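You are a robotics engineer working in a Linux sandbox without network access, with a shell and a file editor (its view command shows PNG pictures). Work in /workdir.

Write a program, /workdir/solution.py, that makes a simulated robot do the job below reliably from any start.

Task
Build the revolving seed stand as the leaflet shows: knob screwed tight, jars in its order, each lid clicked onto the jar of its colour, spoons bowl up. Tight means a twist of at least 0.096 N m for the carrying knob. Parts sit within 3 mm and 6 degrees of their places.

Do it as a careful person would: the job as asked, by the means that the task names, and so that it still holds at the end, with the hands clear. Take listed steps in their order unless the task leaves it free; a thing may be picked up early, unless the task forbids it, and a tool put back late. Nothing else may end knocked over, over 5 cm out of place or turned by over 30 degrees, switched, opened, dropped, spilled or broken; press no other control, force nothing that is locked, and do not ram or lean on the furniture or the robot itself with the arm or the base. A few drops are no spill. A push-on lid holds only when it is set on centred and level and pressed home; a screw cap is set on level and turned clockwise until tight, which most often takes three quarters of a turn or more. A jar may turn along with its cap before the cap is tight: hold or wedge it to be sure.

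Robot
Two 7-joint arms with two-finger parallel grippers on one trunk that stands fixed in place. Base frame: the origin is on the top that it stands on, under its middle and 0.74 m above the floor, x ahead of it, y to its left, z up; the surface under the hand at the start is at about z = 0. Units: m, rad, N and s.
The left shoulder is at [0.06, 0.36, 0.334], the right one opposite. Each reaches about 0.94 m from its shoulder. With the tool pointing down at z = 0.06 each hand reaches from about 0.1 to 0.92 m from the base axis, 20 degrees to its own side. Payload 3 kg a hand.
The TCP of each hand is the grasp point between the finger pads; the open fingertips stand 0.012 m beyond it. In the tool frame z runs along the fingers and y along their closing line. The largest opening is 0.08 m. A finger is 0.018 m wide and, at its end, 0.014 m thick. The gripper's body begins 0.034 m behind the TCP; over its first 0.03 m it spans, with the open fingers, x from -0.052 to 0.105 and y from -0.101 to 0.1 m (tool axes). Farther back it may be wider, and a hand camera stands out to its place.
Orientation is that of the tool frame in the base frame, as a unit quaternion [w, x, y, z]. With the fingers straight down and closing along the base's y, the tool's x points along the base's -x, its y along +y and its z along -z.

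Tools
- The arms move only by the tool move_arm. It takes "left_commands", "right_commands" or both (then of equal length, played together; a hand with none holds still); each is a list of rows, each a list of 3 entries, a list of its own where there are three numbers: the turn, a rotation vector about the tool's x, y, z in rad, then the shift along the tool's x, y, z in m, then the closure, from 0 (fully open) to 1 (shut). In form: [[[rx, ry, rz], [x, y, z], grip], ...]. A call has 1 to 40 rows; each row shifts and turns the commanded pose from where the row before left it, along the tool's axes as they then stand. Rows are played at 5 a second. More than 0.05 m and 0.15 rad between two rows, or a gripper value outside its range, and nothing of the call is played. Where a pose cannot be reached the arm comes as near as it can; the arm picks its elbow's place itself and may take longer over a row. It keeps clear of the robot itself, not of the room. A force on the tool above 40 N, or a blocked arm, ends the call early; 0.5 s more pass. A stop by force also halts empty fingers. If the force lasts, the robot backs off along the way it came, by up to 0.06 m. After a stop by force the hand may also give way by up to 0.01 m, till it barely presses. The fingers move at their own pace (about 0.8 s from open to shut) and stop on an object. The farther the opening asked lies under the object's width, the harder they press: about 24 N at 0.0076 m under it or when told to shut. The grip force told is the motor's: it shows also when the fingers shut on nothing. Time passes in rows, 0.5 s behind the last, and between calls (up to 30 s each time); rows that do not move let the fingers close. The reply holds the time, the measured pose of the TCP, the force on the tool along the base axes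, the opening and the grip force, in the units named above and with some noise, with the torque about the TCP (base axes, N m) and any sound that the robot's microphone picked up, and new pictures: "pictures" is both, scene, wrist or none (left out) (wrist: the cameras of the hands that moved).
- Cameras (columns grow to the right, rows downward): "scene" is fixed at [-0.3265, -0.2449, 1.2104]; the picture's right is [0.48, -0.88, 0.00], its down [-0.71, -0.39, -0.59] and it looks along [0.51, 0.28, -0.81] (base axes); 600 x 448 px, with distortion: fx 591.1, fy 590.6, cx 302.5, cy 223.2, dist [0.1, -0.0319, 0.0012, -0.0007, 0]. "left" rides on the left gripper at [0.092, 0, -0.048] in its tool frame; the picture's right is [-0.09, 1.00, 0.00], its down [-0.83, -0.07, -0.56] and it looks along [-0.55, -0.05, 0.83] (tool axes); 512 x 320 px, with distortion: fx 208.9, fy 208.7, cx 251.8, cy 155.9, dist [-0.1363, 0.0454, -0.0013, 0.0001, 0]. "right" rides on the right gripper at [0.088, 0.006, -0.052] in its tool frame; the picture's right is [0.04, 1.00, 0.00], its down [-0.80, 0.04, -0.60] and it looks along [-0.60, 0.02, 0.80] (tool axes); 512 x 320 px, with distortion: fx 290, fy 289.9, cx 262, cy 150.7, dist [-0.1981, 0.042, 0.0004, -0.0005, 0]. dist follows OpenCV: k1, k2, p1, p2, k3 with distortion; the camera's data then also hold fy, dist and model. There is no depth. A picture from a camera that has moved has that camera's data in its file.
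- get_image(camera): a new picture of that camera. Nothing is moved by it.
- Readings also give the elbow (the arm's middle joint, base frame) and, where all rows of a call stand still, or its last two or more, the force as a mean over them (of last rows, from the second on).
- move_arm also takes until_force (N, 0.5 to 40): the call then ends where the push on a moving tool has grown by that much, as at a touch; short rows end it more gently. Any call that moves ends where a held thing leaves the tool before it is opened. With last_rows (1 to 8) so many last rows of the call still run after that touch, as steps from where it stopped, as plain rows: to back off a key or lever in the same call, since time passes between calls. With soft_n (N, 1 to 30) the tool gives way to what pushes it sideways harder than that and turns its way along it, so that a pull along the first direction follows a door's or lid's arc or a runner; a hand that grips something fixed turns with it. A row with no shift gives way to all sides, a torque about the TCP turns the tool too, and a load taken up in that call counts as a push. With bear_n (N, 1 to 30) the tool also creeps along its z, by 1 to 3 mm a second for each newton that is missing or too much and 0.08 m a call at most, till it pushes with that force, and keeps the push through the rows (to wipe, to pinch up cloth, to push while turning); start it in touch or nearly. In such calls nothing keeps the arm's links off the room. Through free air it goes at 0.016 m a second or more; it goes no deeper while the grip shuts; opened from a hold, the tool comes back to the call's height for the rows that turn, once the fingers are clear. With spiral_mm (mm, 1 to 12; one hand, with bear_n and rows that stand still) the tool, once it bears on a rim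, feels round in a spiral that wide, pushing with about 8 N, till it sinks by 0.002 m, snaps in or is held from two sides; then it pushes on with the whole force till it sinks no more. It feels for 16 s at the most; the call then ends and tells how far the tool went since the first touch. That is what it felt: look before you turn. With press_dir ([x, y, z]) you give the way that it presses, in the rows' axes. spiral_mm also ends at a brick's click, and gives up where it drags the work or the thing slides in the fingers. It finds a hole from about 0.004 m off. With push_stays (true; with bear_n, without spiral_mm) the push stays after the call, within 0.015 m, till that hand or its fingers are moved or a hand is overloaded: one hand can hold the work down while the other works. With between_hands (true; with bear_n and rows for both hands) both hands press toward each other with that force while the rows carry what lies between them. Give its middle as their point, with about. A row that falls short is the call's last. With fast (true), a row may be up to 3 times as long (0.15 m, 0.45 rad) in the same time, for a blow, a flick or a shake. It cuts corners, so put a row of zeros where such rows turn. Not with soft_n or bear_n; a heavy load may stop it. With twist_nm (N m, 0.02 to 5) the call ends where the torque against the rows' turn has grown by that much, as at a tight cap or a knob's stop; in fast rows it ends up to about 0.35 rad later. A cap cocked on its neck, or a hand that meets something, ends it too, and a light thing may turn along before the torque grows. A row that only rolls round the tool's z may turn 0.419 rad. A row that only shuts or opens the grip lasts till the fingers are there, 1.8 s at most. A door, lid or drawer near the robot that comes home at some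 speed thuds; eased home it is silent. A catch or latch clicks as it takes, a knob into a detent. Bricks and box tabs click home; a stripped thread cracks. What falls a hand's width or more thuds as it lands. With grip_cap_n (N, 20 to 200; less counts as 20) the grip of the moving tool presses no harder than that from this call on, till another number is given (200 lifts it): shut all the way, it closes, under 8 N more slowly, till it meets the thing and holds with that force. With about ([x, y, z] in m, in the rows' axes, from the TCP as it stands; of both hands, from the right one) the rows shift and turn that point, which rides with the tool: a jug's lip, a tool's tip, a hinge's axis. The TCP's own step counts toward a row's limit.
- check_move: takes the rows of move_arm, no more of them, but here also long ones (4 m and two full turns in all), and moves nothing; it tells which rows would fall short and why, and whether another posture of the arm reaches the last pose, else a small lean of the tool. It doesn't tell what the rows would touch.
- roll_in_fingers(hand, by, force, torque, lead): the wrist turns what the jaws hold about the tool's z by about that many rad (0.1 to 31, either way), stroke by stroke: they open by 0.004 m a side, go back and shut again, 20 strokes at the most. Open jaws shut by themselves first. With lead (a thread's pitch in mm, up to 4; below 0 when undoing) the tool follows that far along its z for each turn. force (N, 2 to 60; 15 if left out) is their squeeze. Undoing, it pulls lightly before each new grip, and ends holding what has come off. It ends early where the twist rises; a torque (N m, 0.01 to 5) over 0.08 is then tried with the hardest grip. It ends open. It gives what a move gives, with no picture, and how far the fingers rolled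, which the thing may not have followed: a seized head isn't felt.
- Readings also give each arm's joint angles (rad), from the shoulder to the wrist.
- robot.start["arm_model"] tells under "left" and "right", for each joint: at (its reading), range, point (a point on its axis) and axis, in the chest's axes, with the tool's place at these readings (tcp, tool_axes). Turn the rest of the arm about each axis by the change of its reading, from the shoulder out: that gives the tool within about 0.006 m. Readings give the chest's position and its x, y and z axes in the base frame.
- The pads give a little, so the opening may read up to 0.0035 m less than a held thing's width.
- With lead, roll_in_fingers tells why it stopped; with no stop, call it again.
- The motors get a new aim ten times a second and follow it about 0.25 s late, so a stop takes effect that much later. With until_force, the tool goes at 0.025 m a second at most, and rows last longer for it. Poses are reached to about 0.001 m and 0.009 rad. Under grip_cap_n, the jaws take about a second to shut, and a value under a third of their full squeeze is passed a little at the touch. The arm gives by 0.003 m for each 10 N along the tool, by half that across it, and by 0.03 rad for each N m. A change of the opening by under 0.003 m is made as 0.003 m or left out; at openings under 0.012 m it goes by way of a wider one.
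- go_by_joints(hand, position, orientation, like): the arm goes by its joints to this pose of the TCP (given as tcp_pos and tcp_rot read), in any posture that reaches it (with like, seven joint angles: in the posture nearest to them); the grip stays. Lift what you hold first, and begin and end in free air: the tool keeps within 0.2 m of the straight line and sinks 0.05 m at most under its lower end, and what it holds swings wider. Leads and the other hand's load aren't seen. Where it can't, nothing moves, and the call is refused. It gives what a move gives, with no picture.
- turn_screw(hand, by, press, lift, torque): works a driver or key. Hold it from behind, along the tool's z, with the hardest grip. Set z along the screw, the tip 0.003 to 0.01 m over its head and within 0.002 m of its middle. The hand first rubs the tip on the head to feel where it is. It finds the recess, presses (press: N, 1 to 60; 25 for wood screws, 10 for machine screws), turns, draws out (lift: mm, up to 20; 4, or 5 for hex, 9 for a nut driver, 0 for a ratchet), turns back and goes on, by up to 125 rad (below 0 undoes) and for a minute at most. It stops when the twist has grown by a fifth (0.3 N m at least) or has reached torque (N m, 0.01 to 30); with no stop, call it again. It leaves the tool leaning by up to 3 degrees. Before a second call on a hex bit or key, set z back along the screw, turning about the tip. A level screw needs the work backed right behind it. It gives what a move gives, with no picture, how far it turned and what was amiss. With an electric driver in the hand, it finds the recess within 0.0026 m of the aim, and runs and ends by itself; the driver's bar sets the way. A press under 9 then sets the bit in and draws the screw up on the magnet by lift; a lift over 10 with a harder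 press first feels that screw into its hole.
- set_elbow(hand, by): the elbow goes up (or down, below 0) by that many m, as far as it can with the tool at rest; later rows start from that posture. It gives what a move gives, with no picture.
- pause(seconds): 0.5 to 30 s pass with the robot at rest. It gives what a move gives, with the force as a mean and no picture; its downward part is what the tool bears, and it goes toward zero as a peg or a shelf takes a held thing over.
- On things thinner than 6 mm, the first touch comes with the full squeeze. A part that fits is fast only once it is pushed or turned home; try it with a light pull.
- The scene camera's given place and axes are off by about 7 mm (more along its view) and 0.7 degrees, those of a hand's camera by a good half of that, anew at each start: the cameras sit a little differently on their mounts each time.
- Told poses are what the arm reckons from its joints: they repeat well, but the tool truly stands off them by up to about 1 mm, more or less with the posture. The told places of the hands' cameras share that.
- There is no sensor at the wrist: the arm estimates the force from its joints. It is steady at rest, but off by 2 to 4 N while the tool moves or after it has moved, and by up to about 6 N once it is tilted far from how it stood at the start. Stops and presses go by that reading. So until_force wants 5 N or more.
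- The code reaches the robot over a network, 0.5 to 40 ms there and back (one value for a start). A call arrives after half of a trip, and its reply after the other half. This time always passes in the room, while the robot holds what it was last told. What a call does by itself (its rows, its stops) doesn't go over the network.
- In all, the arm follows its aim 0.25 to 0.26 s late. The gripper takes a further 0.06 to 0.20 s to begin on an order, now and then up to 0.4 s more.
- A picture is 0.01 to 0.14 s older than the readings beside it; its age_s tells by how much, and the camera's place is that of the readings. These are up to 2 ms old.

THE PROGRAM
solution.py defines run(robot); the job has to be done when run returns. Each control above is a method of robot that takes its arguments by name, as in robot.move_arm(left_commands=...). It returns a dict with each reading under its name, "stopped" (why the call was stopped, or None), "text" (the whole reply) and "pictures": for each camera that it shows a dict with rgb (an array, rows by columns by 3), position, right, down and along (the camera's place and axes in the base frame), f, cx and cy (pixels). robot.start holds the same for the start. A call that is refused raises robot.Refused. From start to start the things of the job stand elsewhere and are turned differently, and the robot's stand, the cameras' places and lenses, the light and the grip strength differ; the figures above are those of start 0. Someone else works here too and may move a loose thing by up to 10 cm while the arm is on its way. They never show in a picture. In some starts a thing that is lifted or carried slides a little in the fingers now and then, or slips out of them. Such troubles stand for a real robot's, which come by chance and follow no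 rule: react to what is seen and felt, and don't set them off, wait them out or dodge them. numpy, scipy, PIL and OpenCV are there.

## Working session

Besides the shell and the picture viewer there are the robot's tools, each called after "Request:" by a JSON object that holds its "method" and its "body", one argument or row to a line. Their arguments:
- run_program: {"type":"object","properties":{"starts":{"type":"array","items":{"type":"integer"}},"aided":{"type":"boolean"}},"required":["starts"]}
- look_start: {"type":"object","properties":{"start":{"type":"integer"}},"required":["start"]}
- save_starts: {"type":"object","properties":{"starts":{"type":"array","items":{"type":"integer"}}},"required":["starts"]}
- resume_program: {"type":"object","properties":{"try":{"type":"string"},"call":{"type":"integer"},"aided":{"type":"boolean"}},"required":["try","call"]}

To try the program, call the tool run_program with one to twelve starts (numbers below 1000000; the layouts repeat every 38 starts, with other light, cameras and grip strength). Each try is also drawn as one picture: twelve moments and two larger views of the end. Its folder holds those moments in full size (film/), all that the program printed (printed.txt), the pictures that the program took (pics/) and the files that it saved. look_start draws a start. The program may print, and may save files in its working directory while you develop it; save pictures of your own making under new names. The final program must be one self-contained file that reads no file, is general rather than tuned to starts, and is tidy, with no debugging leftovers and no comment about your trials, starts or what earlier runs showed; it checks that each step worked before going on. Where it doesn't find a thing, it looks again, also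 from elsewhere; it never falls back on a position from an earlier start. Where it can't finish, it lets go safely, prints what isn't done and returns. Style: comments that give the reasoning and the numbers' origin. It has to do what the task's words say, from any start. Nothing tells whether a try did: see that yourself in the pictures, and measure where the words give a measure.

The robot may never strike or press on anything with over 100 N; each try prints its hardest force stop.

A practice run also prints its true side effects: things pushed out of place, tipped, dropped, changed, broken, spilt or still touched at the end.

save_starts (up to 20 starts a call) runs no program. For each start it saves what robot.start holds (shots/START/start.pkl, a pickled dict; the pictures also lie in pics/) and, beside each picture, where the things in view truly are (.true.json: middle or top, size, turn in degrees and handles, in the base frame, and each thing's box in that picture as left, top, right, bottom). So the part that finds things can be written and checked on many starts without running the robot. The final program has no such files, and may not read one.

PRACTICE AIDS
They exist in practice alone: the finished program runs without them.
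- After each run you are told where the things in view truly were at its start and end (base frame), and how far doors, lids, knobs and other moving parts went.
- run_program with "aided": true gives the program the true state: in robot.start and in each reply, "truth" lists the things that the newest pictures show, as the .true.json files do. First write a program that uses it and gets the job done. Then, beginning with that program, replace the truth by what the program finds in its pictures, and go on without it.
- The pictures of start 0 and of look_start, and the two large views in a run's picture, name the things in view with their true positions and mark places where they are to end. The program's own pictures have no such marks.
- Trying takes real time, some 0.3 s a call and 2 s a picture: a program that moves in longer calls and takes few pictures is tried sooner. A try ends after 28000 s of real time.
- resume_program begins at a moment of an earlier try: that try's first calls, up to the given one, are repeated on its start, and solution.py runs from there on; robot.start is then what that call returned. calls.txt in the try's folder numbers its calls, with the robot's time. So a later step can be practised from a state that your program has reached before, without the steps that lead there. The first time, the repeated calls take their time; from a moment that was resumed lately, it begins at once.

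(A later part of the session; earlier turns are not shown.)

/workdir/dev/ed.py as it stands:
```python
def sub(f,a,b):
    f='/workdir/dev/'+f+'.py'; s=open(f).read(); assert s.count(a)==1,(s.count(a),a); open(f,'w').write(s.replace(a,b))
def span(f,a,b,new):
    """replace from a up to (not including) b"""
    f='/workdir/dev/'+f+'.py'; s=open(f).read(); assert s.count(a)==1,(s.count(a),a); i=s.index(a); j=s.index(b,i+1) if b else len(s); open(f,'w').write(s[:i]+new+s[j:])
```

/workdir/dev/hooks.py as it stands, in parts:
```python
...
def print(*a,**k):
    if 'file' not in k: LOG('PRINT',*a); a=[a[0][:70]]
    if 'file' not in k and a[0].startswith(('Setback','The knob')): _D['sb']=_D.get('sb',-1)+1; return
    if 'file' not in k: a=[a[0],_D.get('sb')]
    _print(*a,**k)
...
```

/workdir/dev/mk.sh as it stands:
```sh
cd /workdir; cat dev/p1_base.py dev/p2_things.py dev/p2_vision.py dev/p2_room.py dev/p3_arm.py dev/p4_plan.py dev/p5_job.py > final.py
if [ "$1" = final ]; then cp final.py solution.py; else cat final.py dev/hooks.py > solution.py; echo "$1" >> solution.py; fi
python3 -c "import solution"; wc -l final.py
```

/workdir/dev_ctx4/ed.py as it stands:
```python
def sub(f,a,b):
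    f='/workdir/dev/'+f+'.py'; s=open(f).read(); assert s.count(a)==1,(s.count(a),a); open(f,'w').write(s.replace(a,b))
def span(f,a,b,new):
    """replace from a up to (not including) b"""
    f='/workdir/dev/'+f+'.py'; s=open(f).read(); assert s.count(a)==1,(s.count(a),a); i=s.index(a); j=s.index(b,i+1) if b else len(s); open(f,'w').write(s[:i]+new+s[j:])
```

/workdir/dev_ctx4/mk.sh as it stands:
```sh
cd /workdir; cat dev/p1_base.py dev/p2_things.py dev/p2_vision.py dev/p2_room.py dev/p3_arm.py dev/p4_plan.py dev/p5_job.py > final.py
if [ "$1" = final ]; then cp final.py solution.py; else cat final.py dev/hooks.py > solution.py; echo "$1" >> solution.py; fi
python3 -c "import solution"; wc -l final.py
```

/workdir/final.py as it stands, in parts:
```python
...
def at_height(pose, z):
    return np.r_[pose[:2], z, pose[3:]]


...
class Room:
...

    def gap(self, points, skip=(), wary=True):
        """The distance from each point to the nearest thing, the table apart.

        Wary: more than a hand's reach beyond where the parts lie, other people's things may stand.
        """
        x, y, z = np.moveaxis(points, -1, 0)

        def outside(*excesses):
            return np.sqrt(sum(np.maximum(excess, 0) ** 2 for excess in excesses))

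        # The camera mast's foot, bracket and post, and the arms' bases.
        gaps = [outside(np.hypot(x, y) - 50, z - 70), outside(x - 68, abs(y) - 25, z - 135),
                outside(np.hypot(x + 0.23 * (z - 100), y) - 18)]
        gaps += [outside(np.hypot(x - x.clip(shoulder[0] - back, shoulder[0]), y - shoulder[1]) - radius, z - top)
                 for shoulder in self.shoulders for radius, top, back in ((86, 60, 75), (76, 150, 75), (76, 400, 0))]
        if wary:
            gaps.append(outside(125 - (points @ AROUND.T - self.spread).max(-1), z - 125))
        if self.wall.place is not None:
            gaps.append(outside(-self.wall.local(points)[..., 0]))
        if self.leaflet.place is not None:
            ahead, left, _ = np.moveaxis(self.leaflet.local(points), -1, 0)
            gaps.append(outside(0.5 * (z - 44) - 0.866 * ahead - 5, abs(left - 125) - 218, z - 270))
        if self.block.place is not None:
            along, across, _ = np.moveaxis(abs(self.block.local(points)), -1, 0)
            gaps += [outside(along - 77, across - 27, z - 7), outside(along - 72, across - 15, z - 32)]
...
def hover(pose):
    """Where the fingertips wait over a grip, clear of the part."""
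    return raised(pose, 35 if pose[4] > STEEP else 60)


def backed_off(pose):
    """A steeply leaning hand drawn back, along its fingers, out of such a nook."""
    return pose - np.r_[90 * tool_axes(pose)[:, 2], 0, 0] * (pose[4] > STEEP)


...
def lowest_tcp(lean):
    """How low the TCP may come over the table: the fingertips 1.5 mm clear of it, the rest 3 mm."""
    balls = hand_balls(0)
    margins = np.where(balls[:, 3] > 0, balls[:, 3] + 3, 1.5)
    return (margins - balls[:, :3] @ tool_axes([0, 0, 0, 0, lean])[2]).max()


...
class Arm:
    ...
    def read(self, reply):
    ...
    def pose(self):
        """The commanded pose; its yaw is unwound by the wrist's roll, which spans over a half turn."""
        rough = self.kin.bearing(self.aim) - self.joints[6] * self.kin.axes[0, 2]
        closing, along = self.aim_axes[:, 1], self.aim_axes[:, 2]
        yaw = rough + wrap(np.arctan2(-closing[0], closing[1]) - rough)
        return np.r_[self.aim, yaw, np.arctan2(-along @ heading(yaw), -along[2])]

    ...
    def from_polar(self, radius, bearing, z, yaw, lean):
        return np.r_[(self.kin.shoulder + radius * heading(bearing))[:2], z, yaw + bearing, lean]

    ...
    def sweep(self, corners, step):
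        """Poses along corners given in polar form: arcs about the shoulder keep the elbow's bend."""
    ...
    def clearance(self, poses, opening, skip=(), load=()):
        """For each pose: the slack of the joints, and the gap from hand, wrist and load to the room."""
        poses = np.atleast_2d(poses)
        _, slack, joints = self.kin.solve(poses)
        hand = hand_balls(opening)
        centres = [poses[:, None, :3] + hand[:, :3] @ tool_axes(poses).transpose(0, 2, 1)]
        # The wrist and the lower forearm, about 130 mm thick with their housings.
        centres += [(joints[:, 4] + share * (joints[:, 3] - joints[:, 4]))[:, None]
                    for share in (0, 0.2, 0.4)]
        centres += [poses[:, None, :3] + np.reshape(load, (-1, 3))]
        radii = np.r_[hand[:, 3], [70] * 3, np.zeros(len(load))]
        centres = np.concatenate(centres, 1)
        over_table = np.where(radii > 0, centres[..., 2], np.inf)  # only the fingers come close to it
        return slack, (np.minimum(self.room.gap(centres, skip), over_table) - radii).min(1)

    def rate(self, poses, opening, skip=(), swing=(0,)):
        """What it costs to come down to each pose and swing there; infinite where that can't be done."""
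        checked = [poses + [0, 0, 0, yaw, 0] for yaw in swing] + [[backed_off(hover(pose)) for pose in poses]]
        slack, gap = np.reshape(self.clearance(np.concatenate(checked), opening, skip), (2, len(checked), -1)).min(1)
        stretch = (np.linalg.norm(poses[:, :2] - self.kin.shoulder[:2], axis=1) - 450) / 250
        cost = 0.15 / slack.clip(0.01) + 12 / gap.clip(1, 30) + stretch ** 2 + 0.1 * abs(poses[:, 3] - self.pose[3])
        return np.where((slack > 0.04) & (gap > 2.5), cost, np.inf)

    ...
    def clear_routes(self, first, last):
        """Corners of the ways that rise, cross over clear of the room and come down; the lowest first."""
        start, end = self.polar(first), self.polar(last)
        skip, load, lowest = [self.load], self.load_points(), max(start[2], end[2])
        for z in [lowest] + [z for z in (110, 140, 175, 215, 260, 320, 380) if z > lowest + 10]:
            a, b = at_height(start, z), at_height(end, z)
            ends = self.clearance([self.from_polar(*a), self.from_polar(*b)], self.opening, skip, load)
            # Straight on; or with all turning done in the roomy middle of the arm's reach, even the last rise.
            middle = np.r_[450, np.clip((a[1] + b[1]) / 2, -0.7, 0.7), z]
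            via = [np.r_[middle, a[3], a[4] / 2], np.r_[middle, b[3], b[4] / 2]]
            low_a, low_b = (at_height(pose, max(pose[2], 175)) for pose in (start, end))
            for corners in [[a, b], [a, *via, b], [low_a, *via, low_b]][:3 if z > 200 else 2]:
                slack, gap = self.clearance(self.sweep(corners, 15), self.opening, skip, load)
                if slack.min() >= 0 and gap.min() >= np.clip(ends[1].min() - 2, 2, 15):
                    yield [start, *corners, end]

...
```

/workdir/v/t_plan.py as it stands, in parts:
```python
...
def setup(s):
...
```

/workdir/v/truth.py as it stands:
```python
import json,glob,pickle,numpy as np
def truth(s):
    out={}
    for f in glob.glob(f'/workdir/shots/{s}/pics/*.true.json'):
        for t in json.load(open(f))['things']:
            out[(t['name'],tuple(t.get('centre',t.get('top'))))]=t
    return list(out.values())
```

Request:
{"method": "run_program", "body": {
  "starts": [35],
  "aided": true
}}

```text
start 35: the program ran to its end; ended at 19 s after 319 calls; force stops 0; side effects: none; picture: runs/033_start35/film.png
truly, at the start (base frame, m): iron stand foot middle [0.33, -0.024, 0.046], turned -44.0 degrees; thrust bearing middle [0.265, 0.167, 0.005], turned 165.0 degrees; turning dish middle [0.467, 0.144, 0.009], turned -96.0 degrees; spacer sleeve middle [0.201, 0.12, 0.008], turned -72.0 degrees; jar plate middle [0.41, 0.37, 0.01], turned 94.0 degrees; green seed jar middle [0.235, -0.341, 0.031], turned 71.0 degrees; yellow seed jar middle [0.134, -0.238, 0.031], turned -133.0 degrees; pink seed jar middle [0.468, -0.007, 0.031], turned -69.0 degrees; seed spoon middle [0.451, -0.169, 0.059], turned -103.0 degrees; seed spoon middle [0.44, -0.217, 0.059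], turned -103.0 degrees; seed spoon middle [0.429, -0.266, 0.059], turned -103.0 degrees; carrying knob middle [0.124, 0.241, 0.014], turned 40.0 degrees; green jar lid middle [0.332, -0.232, 0.006], turned -173.0 degrees; yellow jar lid middle [0.077, 0.142, 0.006], turned -15.0 degrees; pink jar lid middle [0.039, -0.236, 0.006], turned 3.0 degrees; steel canister lid middle [0.564, -0.554, 0.1], turned -180.0 degrees
truly, at the end (base frame, m): iron stand foot middle [0.33, -0.024, 0.046], turned -44.0 degrees; thrust bearing middle [0.265, 0.167, 0.005], turned 165.0 degrees; turning dish middle [0.467, 0.144, 0.009], turned -96.0 degrees; spacer sleeve middle [0.201, 0.12, 0.008], turned -72.0 degrees; jar plate middle [0.41, 0.37, 0.01], turned 94.0 degrees; green seed jar middle [0.235, -0.341, 0.031], turned 71.0 degrees; yellow seed jar middle [0.134, -0.238, 0.031], turned -133.0 degrees; pink seed jar middle [0.468, -0.007, 0.031], turned -69.0 degrees; seed spoon middle [0.451, -0.169, 0.059], turned -103.0 degrees; seed spoon middle [0.44, -0.217, 0.059], turned -103.0 degrees; seed spoon middle [0.429, -0.266, 0.059], turned -103.0 degrees; carrying knob middle [0.124, 0.241, 0.014], turned 40.0 degrees; green jar lid middle [0.332, -0.232, 0.006], turned -173.0 degrees; yellow jar lid middle [0.077, 0.142, 0.006], turned -15.0 degrees; pink jar lid middle [0.039, -0.236, 0.006], turned 3.0 degrees; spoon block middle [0.438, -0.216, 0.016], turned -103.0 degrees
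```

```bash
cd /workdir && grep "= " runs/033_start35/log.txt | cut -c14-; grep " ! " runs/033_start35/log.txt | head -3; ls runs/033_start35/film
```

```text
  32 yellow lid -47 -82  calls 0
  35 pink lid 39 -236  calls 36
 joints [ 0.39 -0.15  0.89  2.76  0.29  1.48  0.02]
  plain  0.88 ++++++++++++++++
  plain  0.92 +++++++++++++++#
  plain  0.96 +++++++++++++++#
  plain  1.00 +++++++++++++++#
  plain  1.05 +++++++++++++++#
  off5  0.92 +++++++++++++###
  off5  1.00 +++++++++++++###
  off-5  0.92 ++++++++++++++++
  off-5  1.00 ++++++++++++++++
 elbow [0.001, -0.2882, 0.647] [ 0.1  -0.26  1.2   2.75  0.37  1.51 -0.07]
  elbow  0.88 ++++++++++++++++
  elbow  0.92 ++++++++++++++++
  elbow  0.96 ++++++++++++++++
  elbow  1.00 ++++++++++++++++
 elbow [-0.0539, -0.2721, 0.627] [-0.06 -0.43  1.39  2.74  0.48  1.58 -0.21]
  elbow  0.88 ++++++++++++++++
  elbow  0.92 +++++++a++++++++
  elbow  0.96 ++b+++++a+++++++
  elbow  1.00 bbbb++baa+++++++
00_0s.png
01_0s.png
02_6s.png
03_6s.png
04_6s.png
05_11s.png
06_11s.png
07_16s.png
08_16s.png
09_16s.png
10_19s.png
11_19s.png
```

```bash
cd /workdir && ls runs/033_start35; sed -n '70,72p' runs/033_start35/calls.txt | cut -c1-400; export OMP_NUM_THREADS=1; cat > /tmp/a.py <<'E'
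exec(open('/workdir/v/t_plan.py').read().split("if __name__")[0])
for s in (3,35):
  room,arms=setup(s); room.spread+=900; a=arms[1]
  for lean in (.72,.82,.91,.98):
    poses=a.poses(np.r_[-47,-82,lowest_tcp(lean)],np.radians([225,230,235,240]),lean); print(lean,a.rate(poses,64.2,room.parts),a.clearance(poses,64.2,room.parts),[len(list(a.clear_routes(a.from_polar(280,-.8,380,0,0),backed_off(hover(p))))) for p in poses])
print(a.kin.low,a.kin.high)
E
python3 /tmp/a.py
```

```text
calls.txt
film
film.png
log.pkl
log.txt
pics
printed.txt
solution.py
70 16.5 s check_move
71 16.5 s check_move
72 16.5 s check_move
0.72 [ inf  inf 5.72 6.91] (array([0.24, 0.23, 0.21, 0.2 ]), array([-6.21,  1.02,  3.48,  2.71])) [0, 0, 0, 0]
0.82 [ inf 6.62  inf  inf] (array([0.25, 0.23, 0.22, 0.2 ]), array([-3.44,  4.02,  9.55,  9.55])) [0, 0, 0, 0]
0.91 [ inf 6.48 8.45  inf] (array([0.27, 0.24, 0.22, 0.2 ]), array([-1.08,  3.  ,  3.  ,  3.  ])) [0, 0, 0, 0]
0.98 [ inf 6.11 7.18  inf] (array([0.27, 0.25, 0.22, 0.2 ]), array([0.66, 3.  , 3.  , 3.  ])) [0, 0, 0, 0]
0.72 [ inf  inf 5.73 6.91] (array([0.24, 0.23, 0.21, 0.2 ]), array([-6.21,  1.02,  3.48,  2.71])) [0, 0, 0, 0]
0.82 [ inf 6.61  inf  inf] (array([0.25, 0.23, 0.21, 0.2 ]), array([-3.44,  4.02,  9.55,  9.55])) [0, 0, 0, 0]
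0.91 [ inf 6.47 8.43  inf] (array([0.27, 0.24, 0.22, 0.2 ]), array([-1.08,  3.  ,  3.  ,  3.  ])) [0, 0, 0, 0]
0.98 [ inf 6.1  7.18  inf] (array([0.27, 0.25, 0.22, 0.2 ]), array([0.66, 3.  , 3.  , 3.  ])) [0, 0, 0, 0]
[-2.86 -1.73 -2.86  0.1  -2.86 -0.58 -3.65] [2.86 1.73 2.86 3.04 2.86 3.12 2.08]
```

View /workdir/runs/033_start35/film/04_6s.png

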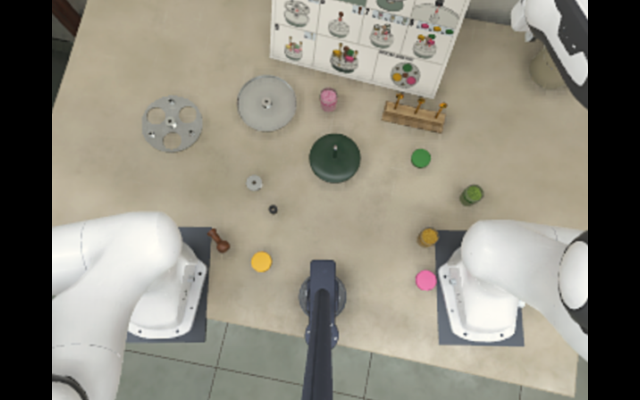

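```bash
cd /workdir && export OMP_NUM_THREADS=1 && cat > /tmp/e.py <<'E'
import sys; sys.path.insert(0,'/workdir/dev')
from ed import *
A='p3_arm'; R='p2_room'
sub(R,"def gap(self, points, skip=(), wary=True):","def gap(self, points, skip=(), wary=True, allowance=0):")
sub(R,"other people's things may stand.\n","other people's things may stand.\n        The allowance is added for the robot's own parts, which it also keeps clear of by itself.\n")
sub(R,"        if wary:\n","        gaps = [np.min(gaps, axis=0) + allowance]\n        if wary:\n")
sub(A,"        return slack, (np.minimum(self.room.gap(centres, skip), over_table) - radii).min(1)","        gap = self.room.gap(centres, skip, allowance=0.4 * radii)\n        return slack, (np.minimum(gap, over_table) - radii).min(1)")
span(A,"            # Straight on; or with all","                slack, gap = self.clearance(self.sweep(corners",'''            # Straight on; or with all turning done in the roomy middle of the arm's reach, to which the hand
            # may have to go on an arc inside the mast, or before it rises all the way.
            middle = np.r_[450, np.clip((a[1] + b[1]) / 2, -0.7, 0.7), z]
            via = [np.r_[middle, a[3], a[4] / 2], np.r_[middle, b[3], b[4] / 2]]
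            arc_a, arc_b = (np.r_[pose[0], middle[1], pose[2:]] for pose in (a, b))
            low_a, low_b = (at_height(pose, np.clip(175, pose[2], z)) for pose in (start, end))
            for corners in ([a, b], [a, *via, b], [a, arc_a, *via, arc_b, b], [low_a, *via, low_b]):
''')
E
python3 /tmp/e.py; python3 /tmp/a.py | head -4; sh dev/mk.sh "MOST_ATTEMPTS=8"
```

```text
0.72 [ inf 4.94 3.6  3.92] (array([0.24, 0.23, 0.21, 0.2 ]), array([-3.01,  4.22,  9.08,  8.31])) [0, 0, 0, 0]
0.82 [inf 5.3 inf inf] (array([0.25, 0.23, 0.22, 0.2 ]), array([-0.24,  7.22,  9.55,  9.55])) [0, 0, 0, 1]
0.91 [ inf 6.48 8.45  inf] (array([0.27, 0.24, 0.22, 0.2 ]), array([2.12, 3.  , 3.  , 3.  ])) [0, 0, 0, 1]
0.98 [5.69 6.11 7.18  inf] (array([0.27, 0.25, 0.22, 0.2 ]), array([3., 3., 3., 3.])) [0, 0, 0, 0]
1702 final.py
```

Request:
{"method": "run_program", "body": {
  "starts": [3,32,35,13,22,37],
  "aided": true
}}

```text
start 3: the program ran to its end; ended at 1752 s after 1803 calls; force stops 1, the hardest at 54 N; side effects: none; picture: runs/034_start3/film.png
truly, at the start (base frame, m): iron stand foot middle [0.346, 0.223, 0.045], turned -87.0 degrees; thrust bearing middle [0.193, 0.288, 0.004], turned -73.0 degrees; turning dish middle [0.157, 0.512, 0.008], turned -72.0 degrees; spacer sleeve middle [0.447, 0.253, 0.007], turned -106.0 degrees; jar plate middle [0.361, 0.41, 0.009], turned -106.0 degrees; green seed jar middle [0.207, 0.081, 0.03], turned -1.0 degrees; yellow seed jar middle [0.106, -0.043, 0.03], turned -13.0 degrees; pink seed jar middle [0.307, -0.01, 0.03], turned 6.0 degrees; seed spoon middle [0.501, 0.034, 0.058], turned -61.0 degrees; seed spoon middle [0.494, -0.019, 0.058], turned -88.0 degrees; seed spoon middle [0.486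, -0.068, 0.058], turned -89.0 degrees; carrying knob middle [0.473, 0.137, 0.013], turned 175.0 degrees; green jar lid middle [0.067, 0.235, 0.005], turned -38.0 degrees; yellow jar lid middle [0.229, -0.056, 0.005], turned -34.0 degrees; leaflet middle [0.615, 0.244, 0.132], turned -81.0 degrees; spoon block middle [0.492, -0.018, 0.015], turned -100.0 degrees
truly, at the end (base frame, m): turning dish middle [0.345, 0.223, 0.034], turned -94.0 degrees; jar plate middle [0.345, 0.223, 0.068], turned -158.0 degrees; green seed jar middle [0.36, 0.183, 0.06], turned -16.0 degrees; yellow seed jar middle [0.372, 0.256, 0.06], turned 14.0 degrees; pink seed jar middle [0.304, 0.23, 0.06], turned -161.0 degrees; seed spoon middle [0.399, 0.215, 0.08], turned 160.0 degrees; seed spoon middle [0.324, 0.273, 0.08], turned -62.0 degrees; carrying knob middle [0.345, 0.223, 0.108], turned 163.0 degrees; green jar lid middle [0.36, 0.183, 0.089], turned -13.0 degrees; yellow jar lid middle [0.372, 0.256, 0.089], turned -33.0 degrees; pink jar lid middle [0.304, 0.23, 0.089], turned 40.0 degrees
Not done: spoon 3 8

start 32: the program ran to its end; ended at 1496 s after 1849 calls; force stops 0; side effects: none; picture: runs/034_start32/film.png
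truly, at the start (base frame, m): iron stand foot middle [0.365, 0.084, 0.039], turned -107.0 degrees; thrust bearing middle [0.067, -0.09, -0.002], turned -172.0 degrees; turning dish middle [0.295, 0.423, 0.002], turned -106.0 degrees; spacer sleeve middle [0.215, 0.149, 0.001], turned 178.0 degrees; jar plate middle [0.475, 0.209, 0.003], turned 147.0 degrees; green seed jar middle [0.469, 0.044, 0.024], turned -25.0 degrees; yellow seed jar middle [0.259, -0.286, 0.024], turned 143.0 degrees; pink seed jar middle [0.282, 0.185, 0.024], turned 27.0 degrees; seed spoon middle [0.266, -0.038, 0.052], turned -117.0 degrees; seed spoon middle [0.241, -0.083, 0.052], turned -145.0 degrees; seed spoon middle [0.222, -0.128, 0.052], turned -117.0 degrees; carrying knob middle [0.112, 0.086, 0.007], turned 84.0 degrees; green jar lid middle [0.335, -0.167, -0.001], turned -134.0 degrees; yellow jar lid middle [-0.047, -0.082, -0.001], turned -127.0 degrees; pink jar lid middle [0.18, 0.191, -0.001], turned 28.0 degrees; leaflet middle [0.576, -0.066, 0.126], turned -121.0 degrees
truly, at the end (base frame, m): iron stand foot middle [0.363, 0.084, 0.039], turned -108.0 degrees; turning dish middle [0.362, 0.084, 0.028], turned -84.0 degrees; jar plate middle [0.363, 0.084, 0.063], turned 149.0 degrees; green seed jar middle [0.406, 0.083, 0.054], turned -33.0 degrees; yellow seed jar middle [0.259, -0.286, 0.024], turned 143.0 degrees; pink seed jar middle [0.335, 0.035, 0.074], turned -79.0 degrees; seed spoon middle [0.266, -0.038, 0.052], turned -117.0 degrees; seed spoon middle [0.241, -0.083, 0.052], turned -145.0 degrees; seed spoon middle [0.222, -0.128, 0.052], turned -117.0 degrees; carrying knob middle [0.363, 0.084, 0.102], turned -50.0 degrees; green jar lid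 middle [0.335, -0.167, -0.001], turned -134.0 degrees; yellow jar lid middle [-0.047, -0.082, -0.001], turned -127.0 degrees; pink jar lid middle [0.18, 0.191, -0.001], turned 28.0 degrees; steel canister lid middle [0.339, -0.519, 0.093], turned 162.0 degrees; steel canister middle [0.338, -0.52, 0.046], turned 162.0 degrees
Not done: pink jar, yellow jar, green lid, pink lid, yellow lid, spoon 8

start 35: the program ran to its end; ended at 1224 s after 1288 calls; force stops 0; side effects: none; picture: runs/034_start35/film.png
truly, at the start (base frame, m): iron stand foot middle [0.33, -0.024, 0.046], turned -44.0 degrees; thrust bearing middle [0.265, 0.167, 0.005], turned 165.0 degrees; turning dish middle [0.467, 0.144, 0.009], turned -96.0 degrees; spacer sleeve middle [0.201, 0.12, 0.008], turned -72.0 degrees; jar plate middle [0.41, 0.37, 0.01], turned 94.0 degrees; green seed jar middle [0.235, -0.341, 0.031], turned 71.0 degrees; yellow seed jar middle [0.134, -0.238, 0.031], turned -133.0 degrees; pink seed jar middle [0.468, -0.007, 0.031], turned -69.0 degrees; seed spoon middle [0.451, -0.169, 0.059], turned -103.0 degrees; seed spoon middle [0.44, -0.217, 0.059], turned -103.0 degrees; seed spoon middle [0.429, -0.266, 0.059], turned -103.0 degrees; carrying knob middle [0.124, 0.241, 0.014], turned 40.0 degrees; green jar lid middle [0.332, -0.232, 0.006], turned -173.0 degrees; yellow jar lid middle [0.077, 0.142, 0.006], turned -15.0 degrees; pink jar lid middle [0.039, -0.236, 0.006], turned 3.0 degrees; steel canister lid middle [0.564, -0.554, 0.1], turned -180.0 degrees
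truly, at the end (base frame, m): turning dish middle [0.329, -0.024, 0.035], turned -172.0 degrees; jar plate middle [0.329, -0.024, 0.069], turned 48.0 degrees; green seed jar middle [0.316, -0.076, 0.081], turned -67.0 degrees; yellow seed jar middle [0.134, -0.238, 0.031], turned -133.0 degrees; pink seed jar middle [0.468, -0.007, 0.031], turned -69.0 degrees; seed spoon middle [0.451, -0.169, 0.059], turned -103.0 degrees; seed spoon middle [0.44, -0.217, 0.059], turned -103.0 degrees; seed spoon middle [0.429, -0.266, 0.059], turned -103.0 degrees; carrying knob middle [0.33, -0.024, 0.109], turned 23.0 degrees; green jar lid middle [0.332, -0.232, 0.006], turned -173.0 degrees; yellow jar lid middle [0.077, 0.142, 0.006], turned -15.0 degrees; pink jar lid middle [0.039, -0.236, 0.006], turned 3.0 degrees; steel canister lid middle [0.564, -0.554, 0.1], turned -180.0 degrees
Not done: green jar, pink jar, yellow jar, green lid, pink lid, yellow 8

start 13: the program ran to its end; ended at 673 s after 565 calls; force stops 8, the hardest at 49 N; side effects: none; picture: runs/034_start13/film.png
truly, at the start (base frame, m): iron stand foot middle [0.136, 0.071, 0.039], turned -134.0 degrees; thrust bearing middle [0.241, -0.086, -0.002], turned 12.0 degrees; turning dish middle [0.318, 0.302, 0.002], turned -81.0 degrees; spacer sleeve middle [0.326, -0.237, 0.001], turned -130.0 degrees; jar plate middle [0.349, 0.076, 0.003], turned -146.0 degrees; green seed jar middle [0.225, -0.396, 0.024], turned 106.0 degrees; yellow seed jar middle [0.425, -0.219, 0.024], turned 53.0 degrees; pink seed jar middle [0.472, -0.446, 0.024], turned 158.0 degrees; seed spoon middle [0.492, -0.212, 0.052], turned -71.0 degrees; seed spoon middle [0.508, -0.259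, 0.052], turned -71.0 degrees; seed spoon middle [0.524, -0.306, 0.052], turned -71.0 degrees; carrying knob middle [0.408, -0.136, 0.007], turned -89.0 degrees; green jar lid middle [0.324, -0.162, -0.001], turned -155.0 degrees; yellow jar lid middle [0.1, -0.163, -0.001], turned -60.0 degrees; pink jar lid middle [0.376, -0.067, -0.001], turned -171.0 degrees; leaflet middle [0.617, -0.03, 0.126], turned -81.0 degrees
truly, at the end (base frame, m): iron stand foot middle [0.185, 0.022, 0.039], turned -149.0 degrees; thrust bearing middle [0.185, 0.022, 0.014], turned 9.0 degrees; turning dish middle [0.318, 0.302, 0.002], turned -81.0 degrees; spacer sleeve middle [0.326, -0.237, 0.001], turned -130.0 degrees; jar plate middle [0.349, 0.076, 0.003], turned -146.0 degrees; green seed jar middle [0.225, -0.396, 0.024], turned 106.0 degrees; yellow seed jar middle [0.425, -0.219, 0.024], turned 53.0 degrees; pink seed jar middle [0.472, -0.446, 0.024], turned 158.0 degrees; seed spoon middle [0.492, -0.212, 0.052], turned -71.0 degrees; seed spoon middle [0.508, -0.259, 0.052], turned -71.0 degrees; seed spoon middle [0.524, -0.306, 0.052], turned -71.0 degrees; carrying knob middle [0.408, -0.136, 0.007], turned -89.0 degrees; green jar lid middle [0.324, -0.162, -0.001], turned -155.0 degrees; yellow jar lid middle [0.1, -0.163, -0.001], turned -60.0 degrees; pink jar lid middle [0.376, -0.067, -0.001], turned -171.0 degrees
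Not done: bearing, dish, sleeve, plate, knob, green jar, pink jar, yel 7

start 22: the program ran to its end; ended at 1969 s after 1868 calls; force stops 0; side effects: none; picture: runs/034_start22/film.png
truly, at the start (base frame, m): iron stand foot middle [0.121, 0.2, 0.038], turned -85.0 degrees; thrust bearing middle [0.299, -0.22, -0.003], turned 112.0 degrees; turning dish middle [0.308, 0.22, 0.001], turned -177.0 degrees; spacer sleeve middle [0.103, 0.001, 0.0], turned 118.0 degrees; jar plate middle [0.411, 0.446, 0.002], turned -5.0 degrees; green seed jar middle [0.249, -0.029, 0.023], turned -1.0 degrees; yellow seed jar middle [0.241, 0.111, 0.023], turned 156.0 degrees; pink seed jar middle [0.111, -0.084, 0.023], turned -79.0 degrees; seed spoon middle [0.452, -0.053, 0.051], turned -74.0 degrees; seed spoon middle [0.466, -0.101, 0.051], turned -74.0 degrees; seed spoon middle [0.48, -0.149, 0.051], turned -56.0 degrees; carrying knob middle [0.466, 0.051, 0.006], turned -127.0 degrees; green jar lid middle [0.316, -0.336, -0.002], turned 55.0 degrees; yellow jar lid middle [0.328, 0.029, -0.002], turned -46.0 degrees; pink jar lid middle [0.454, 0.324, -0.002], turned 68.0 degrees; spoon block middle [0.464, -0.1, 0.008], turned -74.0 degrees
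truly, at the end (base frame, m): turning dish middle [0.336, -0.113, 0.027], turned 79.0 degrees; jar plate middle [0.336, -0.114, 0.061], turned -89.0 degrees; green seed jar middle [0.316, -0.15, 0.053], turned -93.0 degrees; yellow seed jar middle [0.379, -0.113, 0.053], turned 160.0 degrees; pink seed jar middle [0.314, -0.077, 0.053], turned 55.0 degrees; seed spoon middle [0.453, -0.05, 0.051], turned -73.0 degrees; seed spoon middle [0.366, -0.017, -0.005], turned 98.0 degrees; seed spoon middle [0.363, -0.067, 0.073], turned -126.0 degrees; carrying knob middle [0.337, -0.113, 0.101], turned 60.0 degrees; green jar lid middle [0.316, -0.15, 0.082], turned 22.0 degrees; yellow jar lid middle [0.379, -0.113, 0.082], turned 26.0 degrees; pink jar lid middle [0.314, -0.077, 0.082], turned 173.0 degrees
Not done: spoon 2, spoon 3 8

start 37: the program ran to its end; ended at 1549 s after 1525 calls; force stops 0; side effects: none; picture: runs/034_start37/film.png
truly, at the start (base frame, m): iron stand foot middle [0.486, 0.129, 0.04], turned -102.0 degrees; thrust bearing middle [0.509, 0.246, -0.001], turned -95.0 degrees; turning dish middle [0.239, 0.536, 0.003], turned -112.0 degrees; spacer sleeve middle [0.303, 0.243, 0.002], turned -71.0 degrees; jar plate middle [0.429, 0.372, 0.004], turned 63.0 degrees; green seed jar middle [0.325, 0.178, 0.025], turned -103.0 degrees; yellow seed jar middle [0.127, 0.015, 0.025], turned -92.0 degrees; pink seed jar middle [0.377, -0.017, 0.025], turned 31.0 degrees; seed spoon middle [0.467, -0.05, 0.053], turned -103.0 degrees; seed spoon middle [0.455, -0.099, 0.053], turned -96.0 degrees; seed spoon middle [0.444, -0.148, 0.053], turned -103.0 degrees; carrying knob middle [0.565, 0.478, 0.008], turned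 49.0 degrees; green jar lid middle [0.381, -0.209, 0.0], turned 56.0 degrees; yellow jar lid middle [0.206, 0.086, 0.0], turned -53.0 degrees; pink jar lid middle [0.275, 0.354, 0.0], turned -8.0 degrees; leaflet middle [0.675, 0.134, 0.127], turned -99.0 degrees
truly, at the end (base frame, m): iron stand foot middle [0.433, 0.104, 0.04], turned -102.0 degrees; turning dish middle [0.433, 0.103, 0.029], turned -82.0 degrees; jar plate middle [0.433, 0.104, 0.063], turned 37.0 degrees; green seed jar middle [0.476, 0.109, 0.055], turned -106.0 degrees; yellow seed jar middle [0.407, 0.137, 0.055], turned -28.0 degrees; pink seed jar middle [0.417, 0.064, 0.055], turned 0.0 degrees; seed spoon middle [0.454, 0.155, 0.075], turned 64.0 degrees; seed spoon middle [0.38, 0.097, 0.075], turned -165.0 degrees; seed spoon middle [0.518, 0.025, -0.003], turned -139.0 degrees; carrying knob middle [0.433, 0.104, 0.103], turned 45.0 degrees; green jar lid middle [0.476, 0.109, 0.084], turned 161.0 degrees; yellow jar lid middle [0.407, 0.137, 0.084], turned 80.0 degrees; pink jar lid middle [0.417, 0.064, 0.084], turned -160.0 degrees
Not done: spoon 3 8
```

```bash
cd /workdir && ls && wc -l dev/*.py
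```

```text
dev
dev_ctx4
final.py
pics
runs
shots
solution.py
start0
v
     5 dev/ed.py
    99 dev/hooks.py
    65 dev/p1_base.py
   226 dev/p2_room.py
   202 dev/p2_things.py
   258 dev/p2_vision.py
   325 dev/p3_arm.py
   232 dev/p4_plan.py
   394 dev/p5_job.py
    15 dev/t_flip.py
     7 dev/t_probe.py
    21 dev/t_probe2.py
    19 dev/t_survey.py
    38 dev/x0.py
   126 dev/x1.py
  2032 total
```

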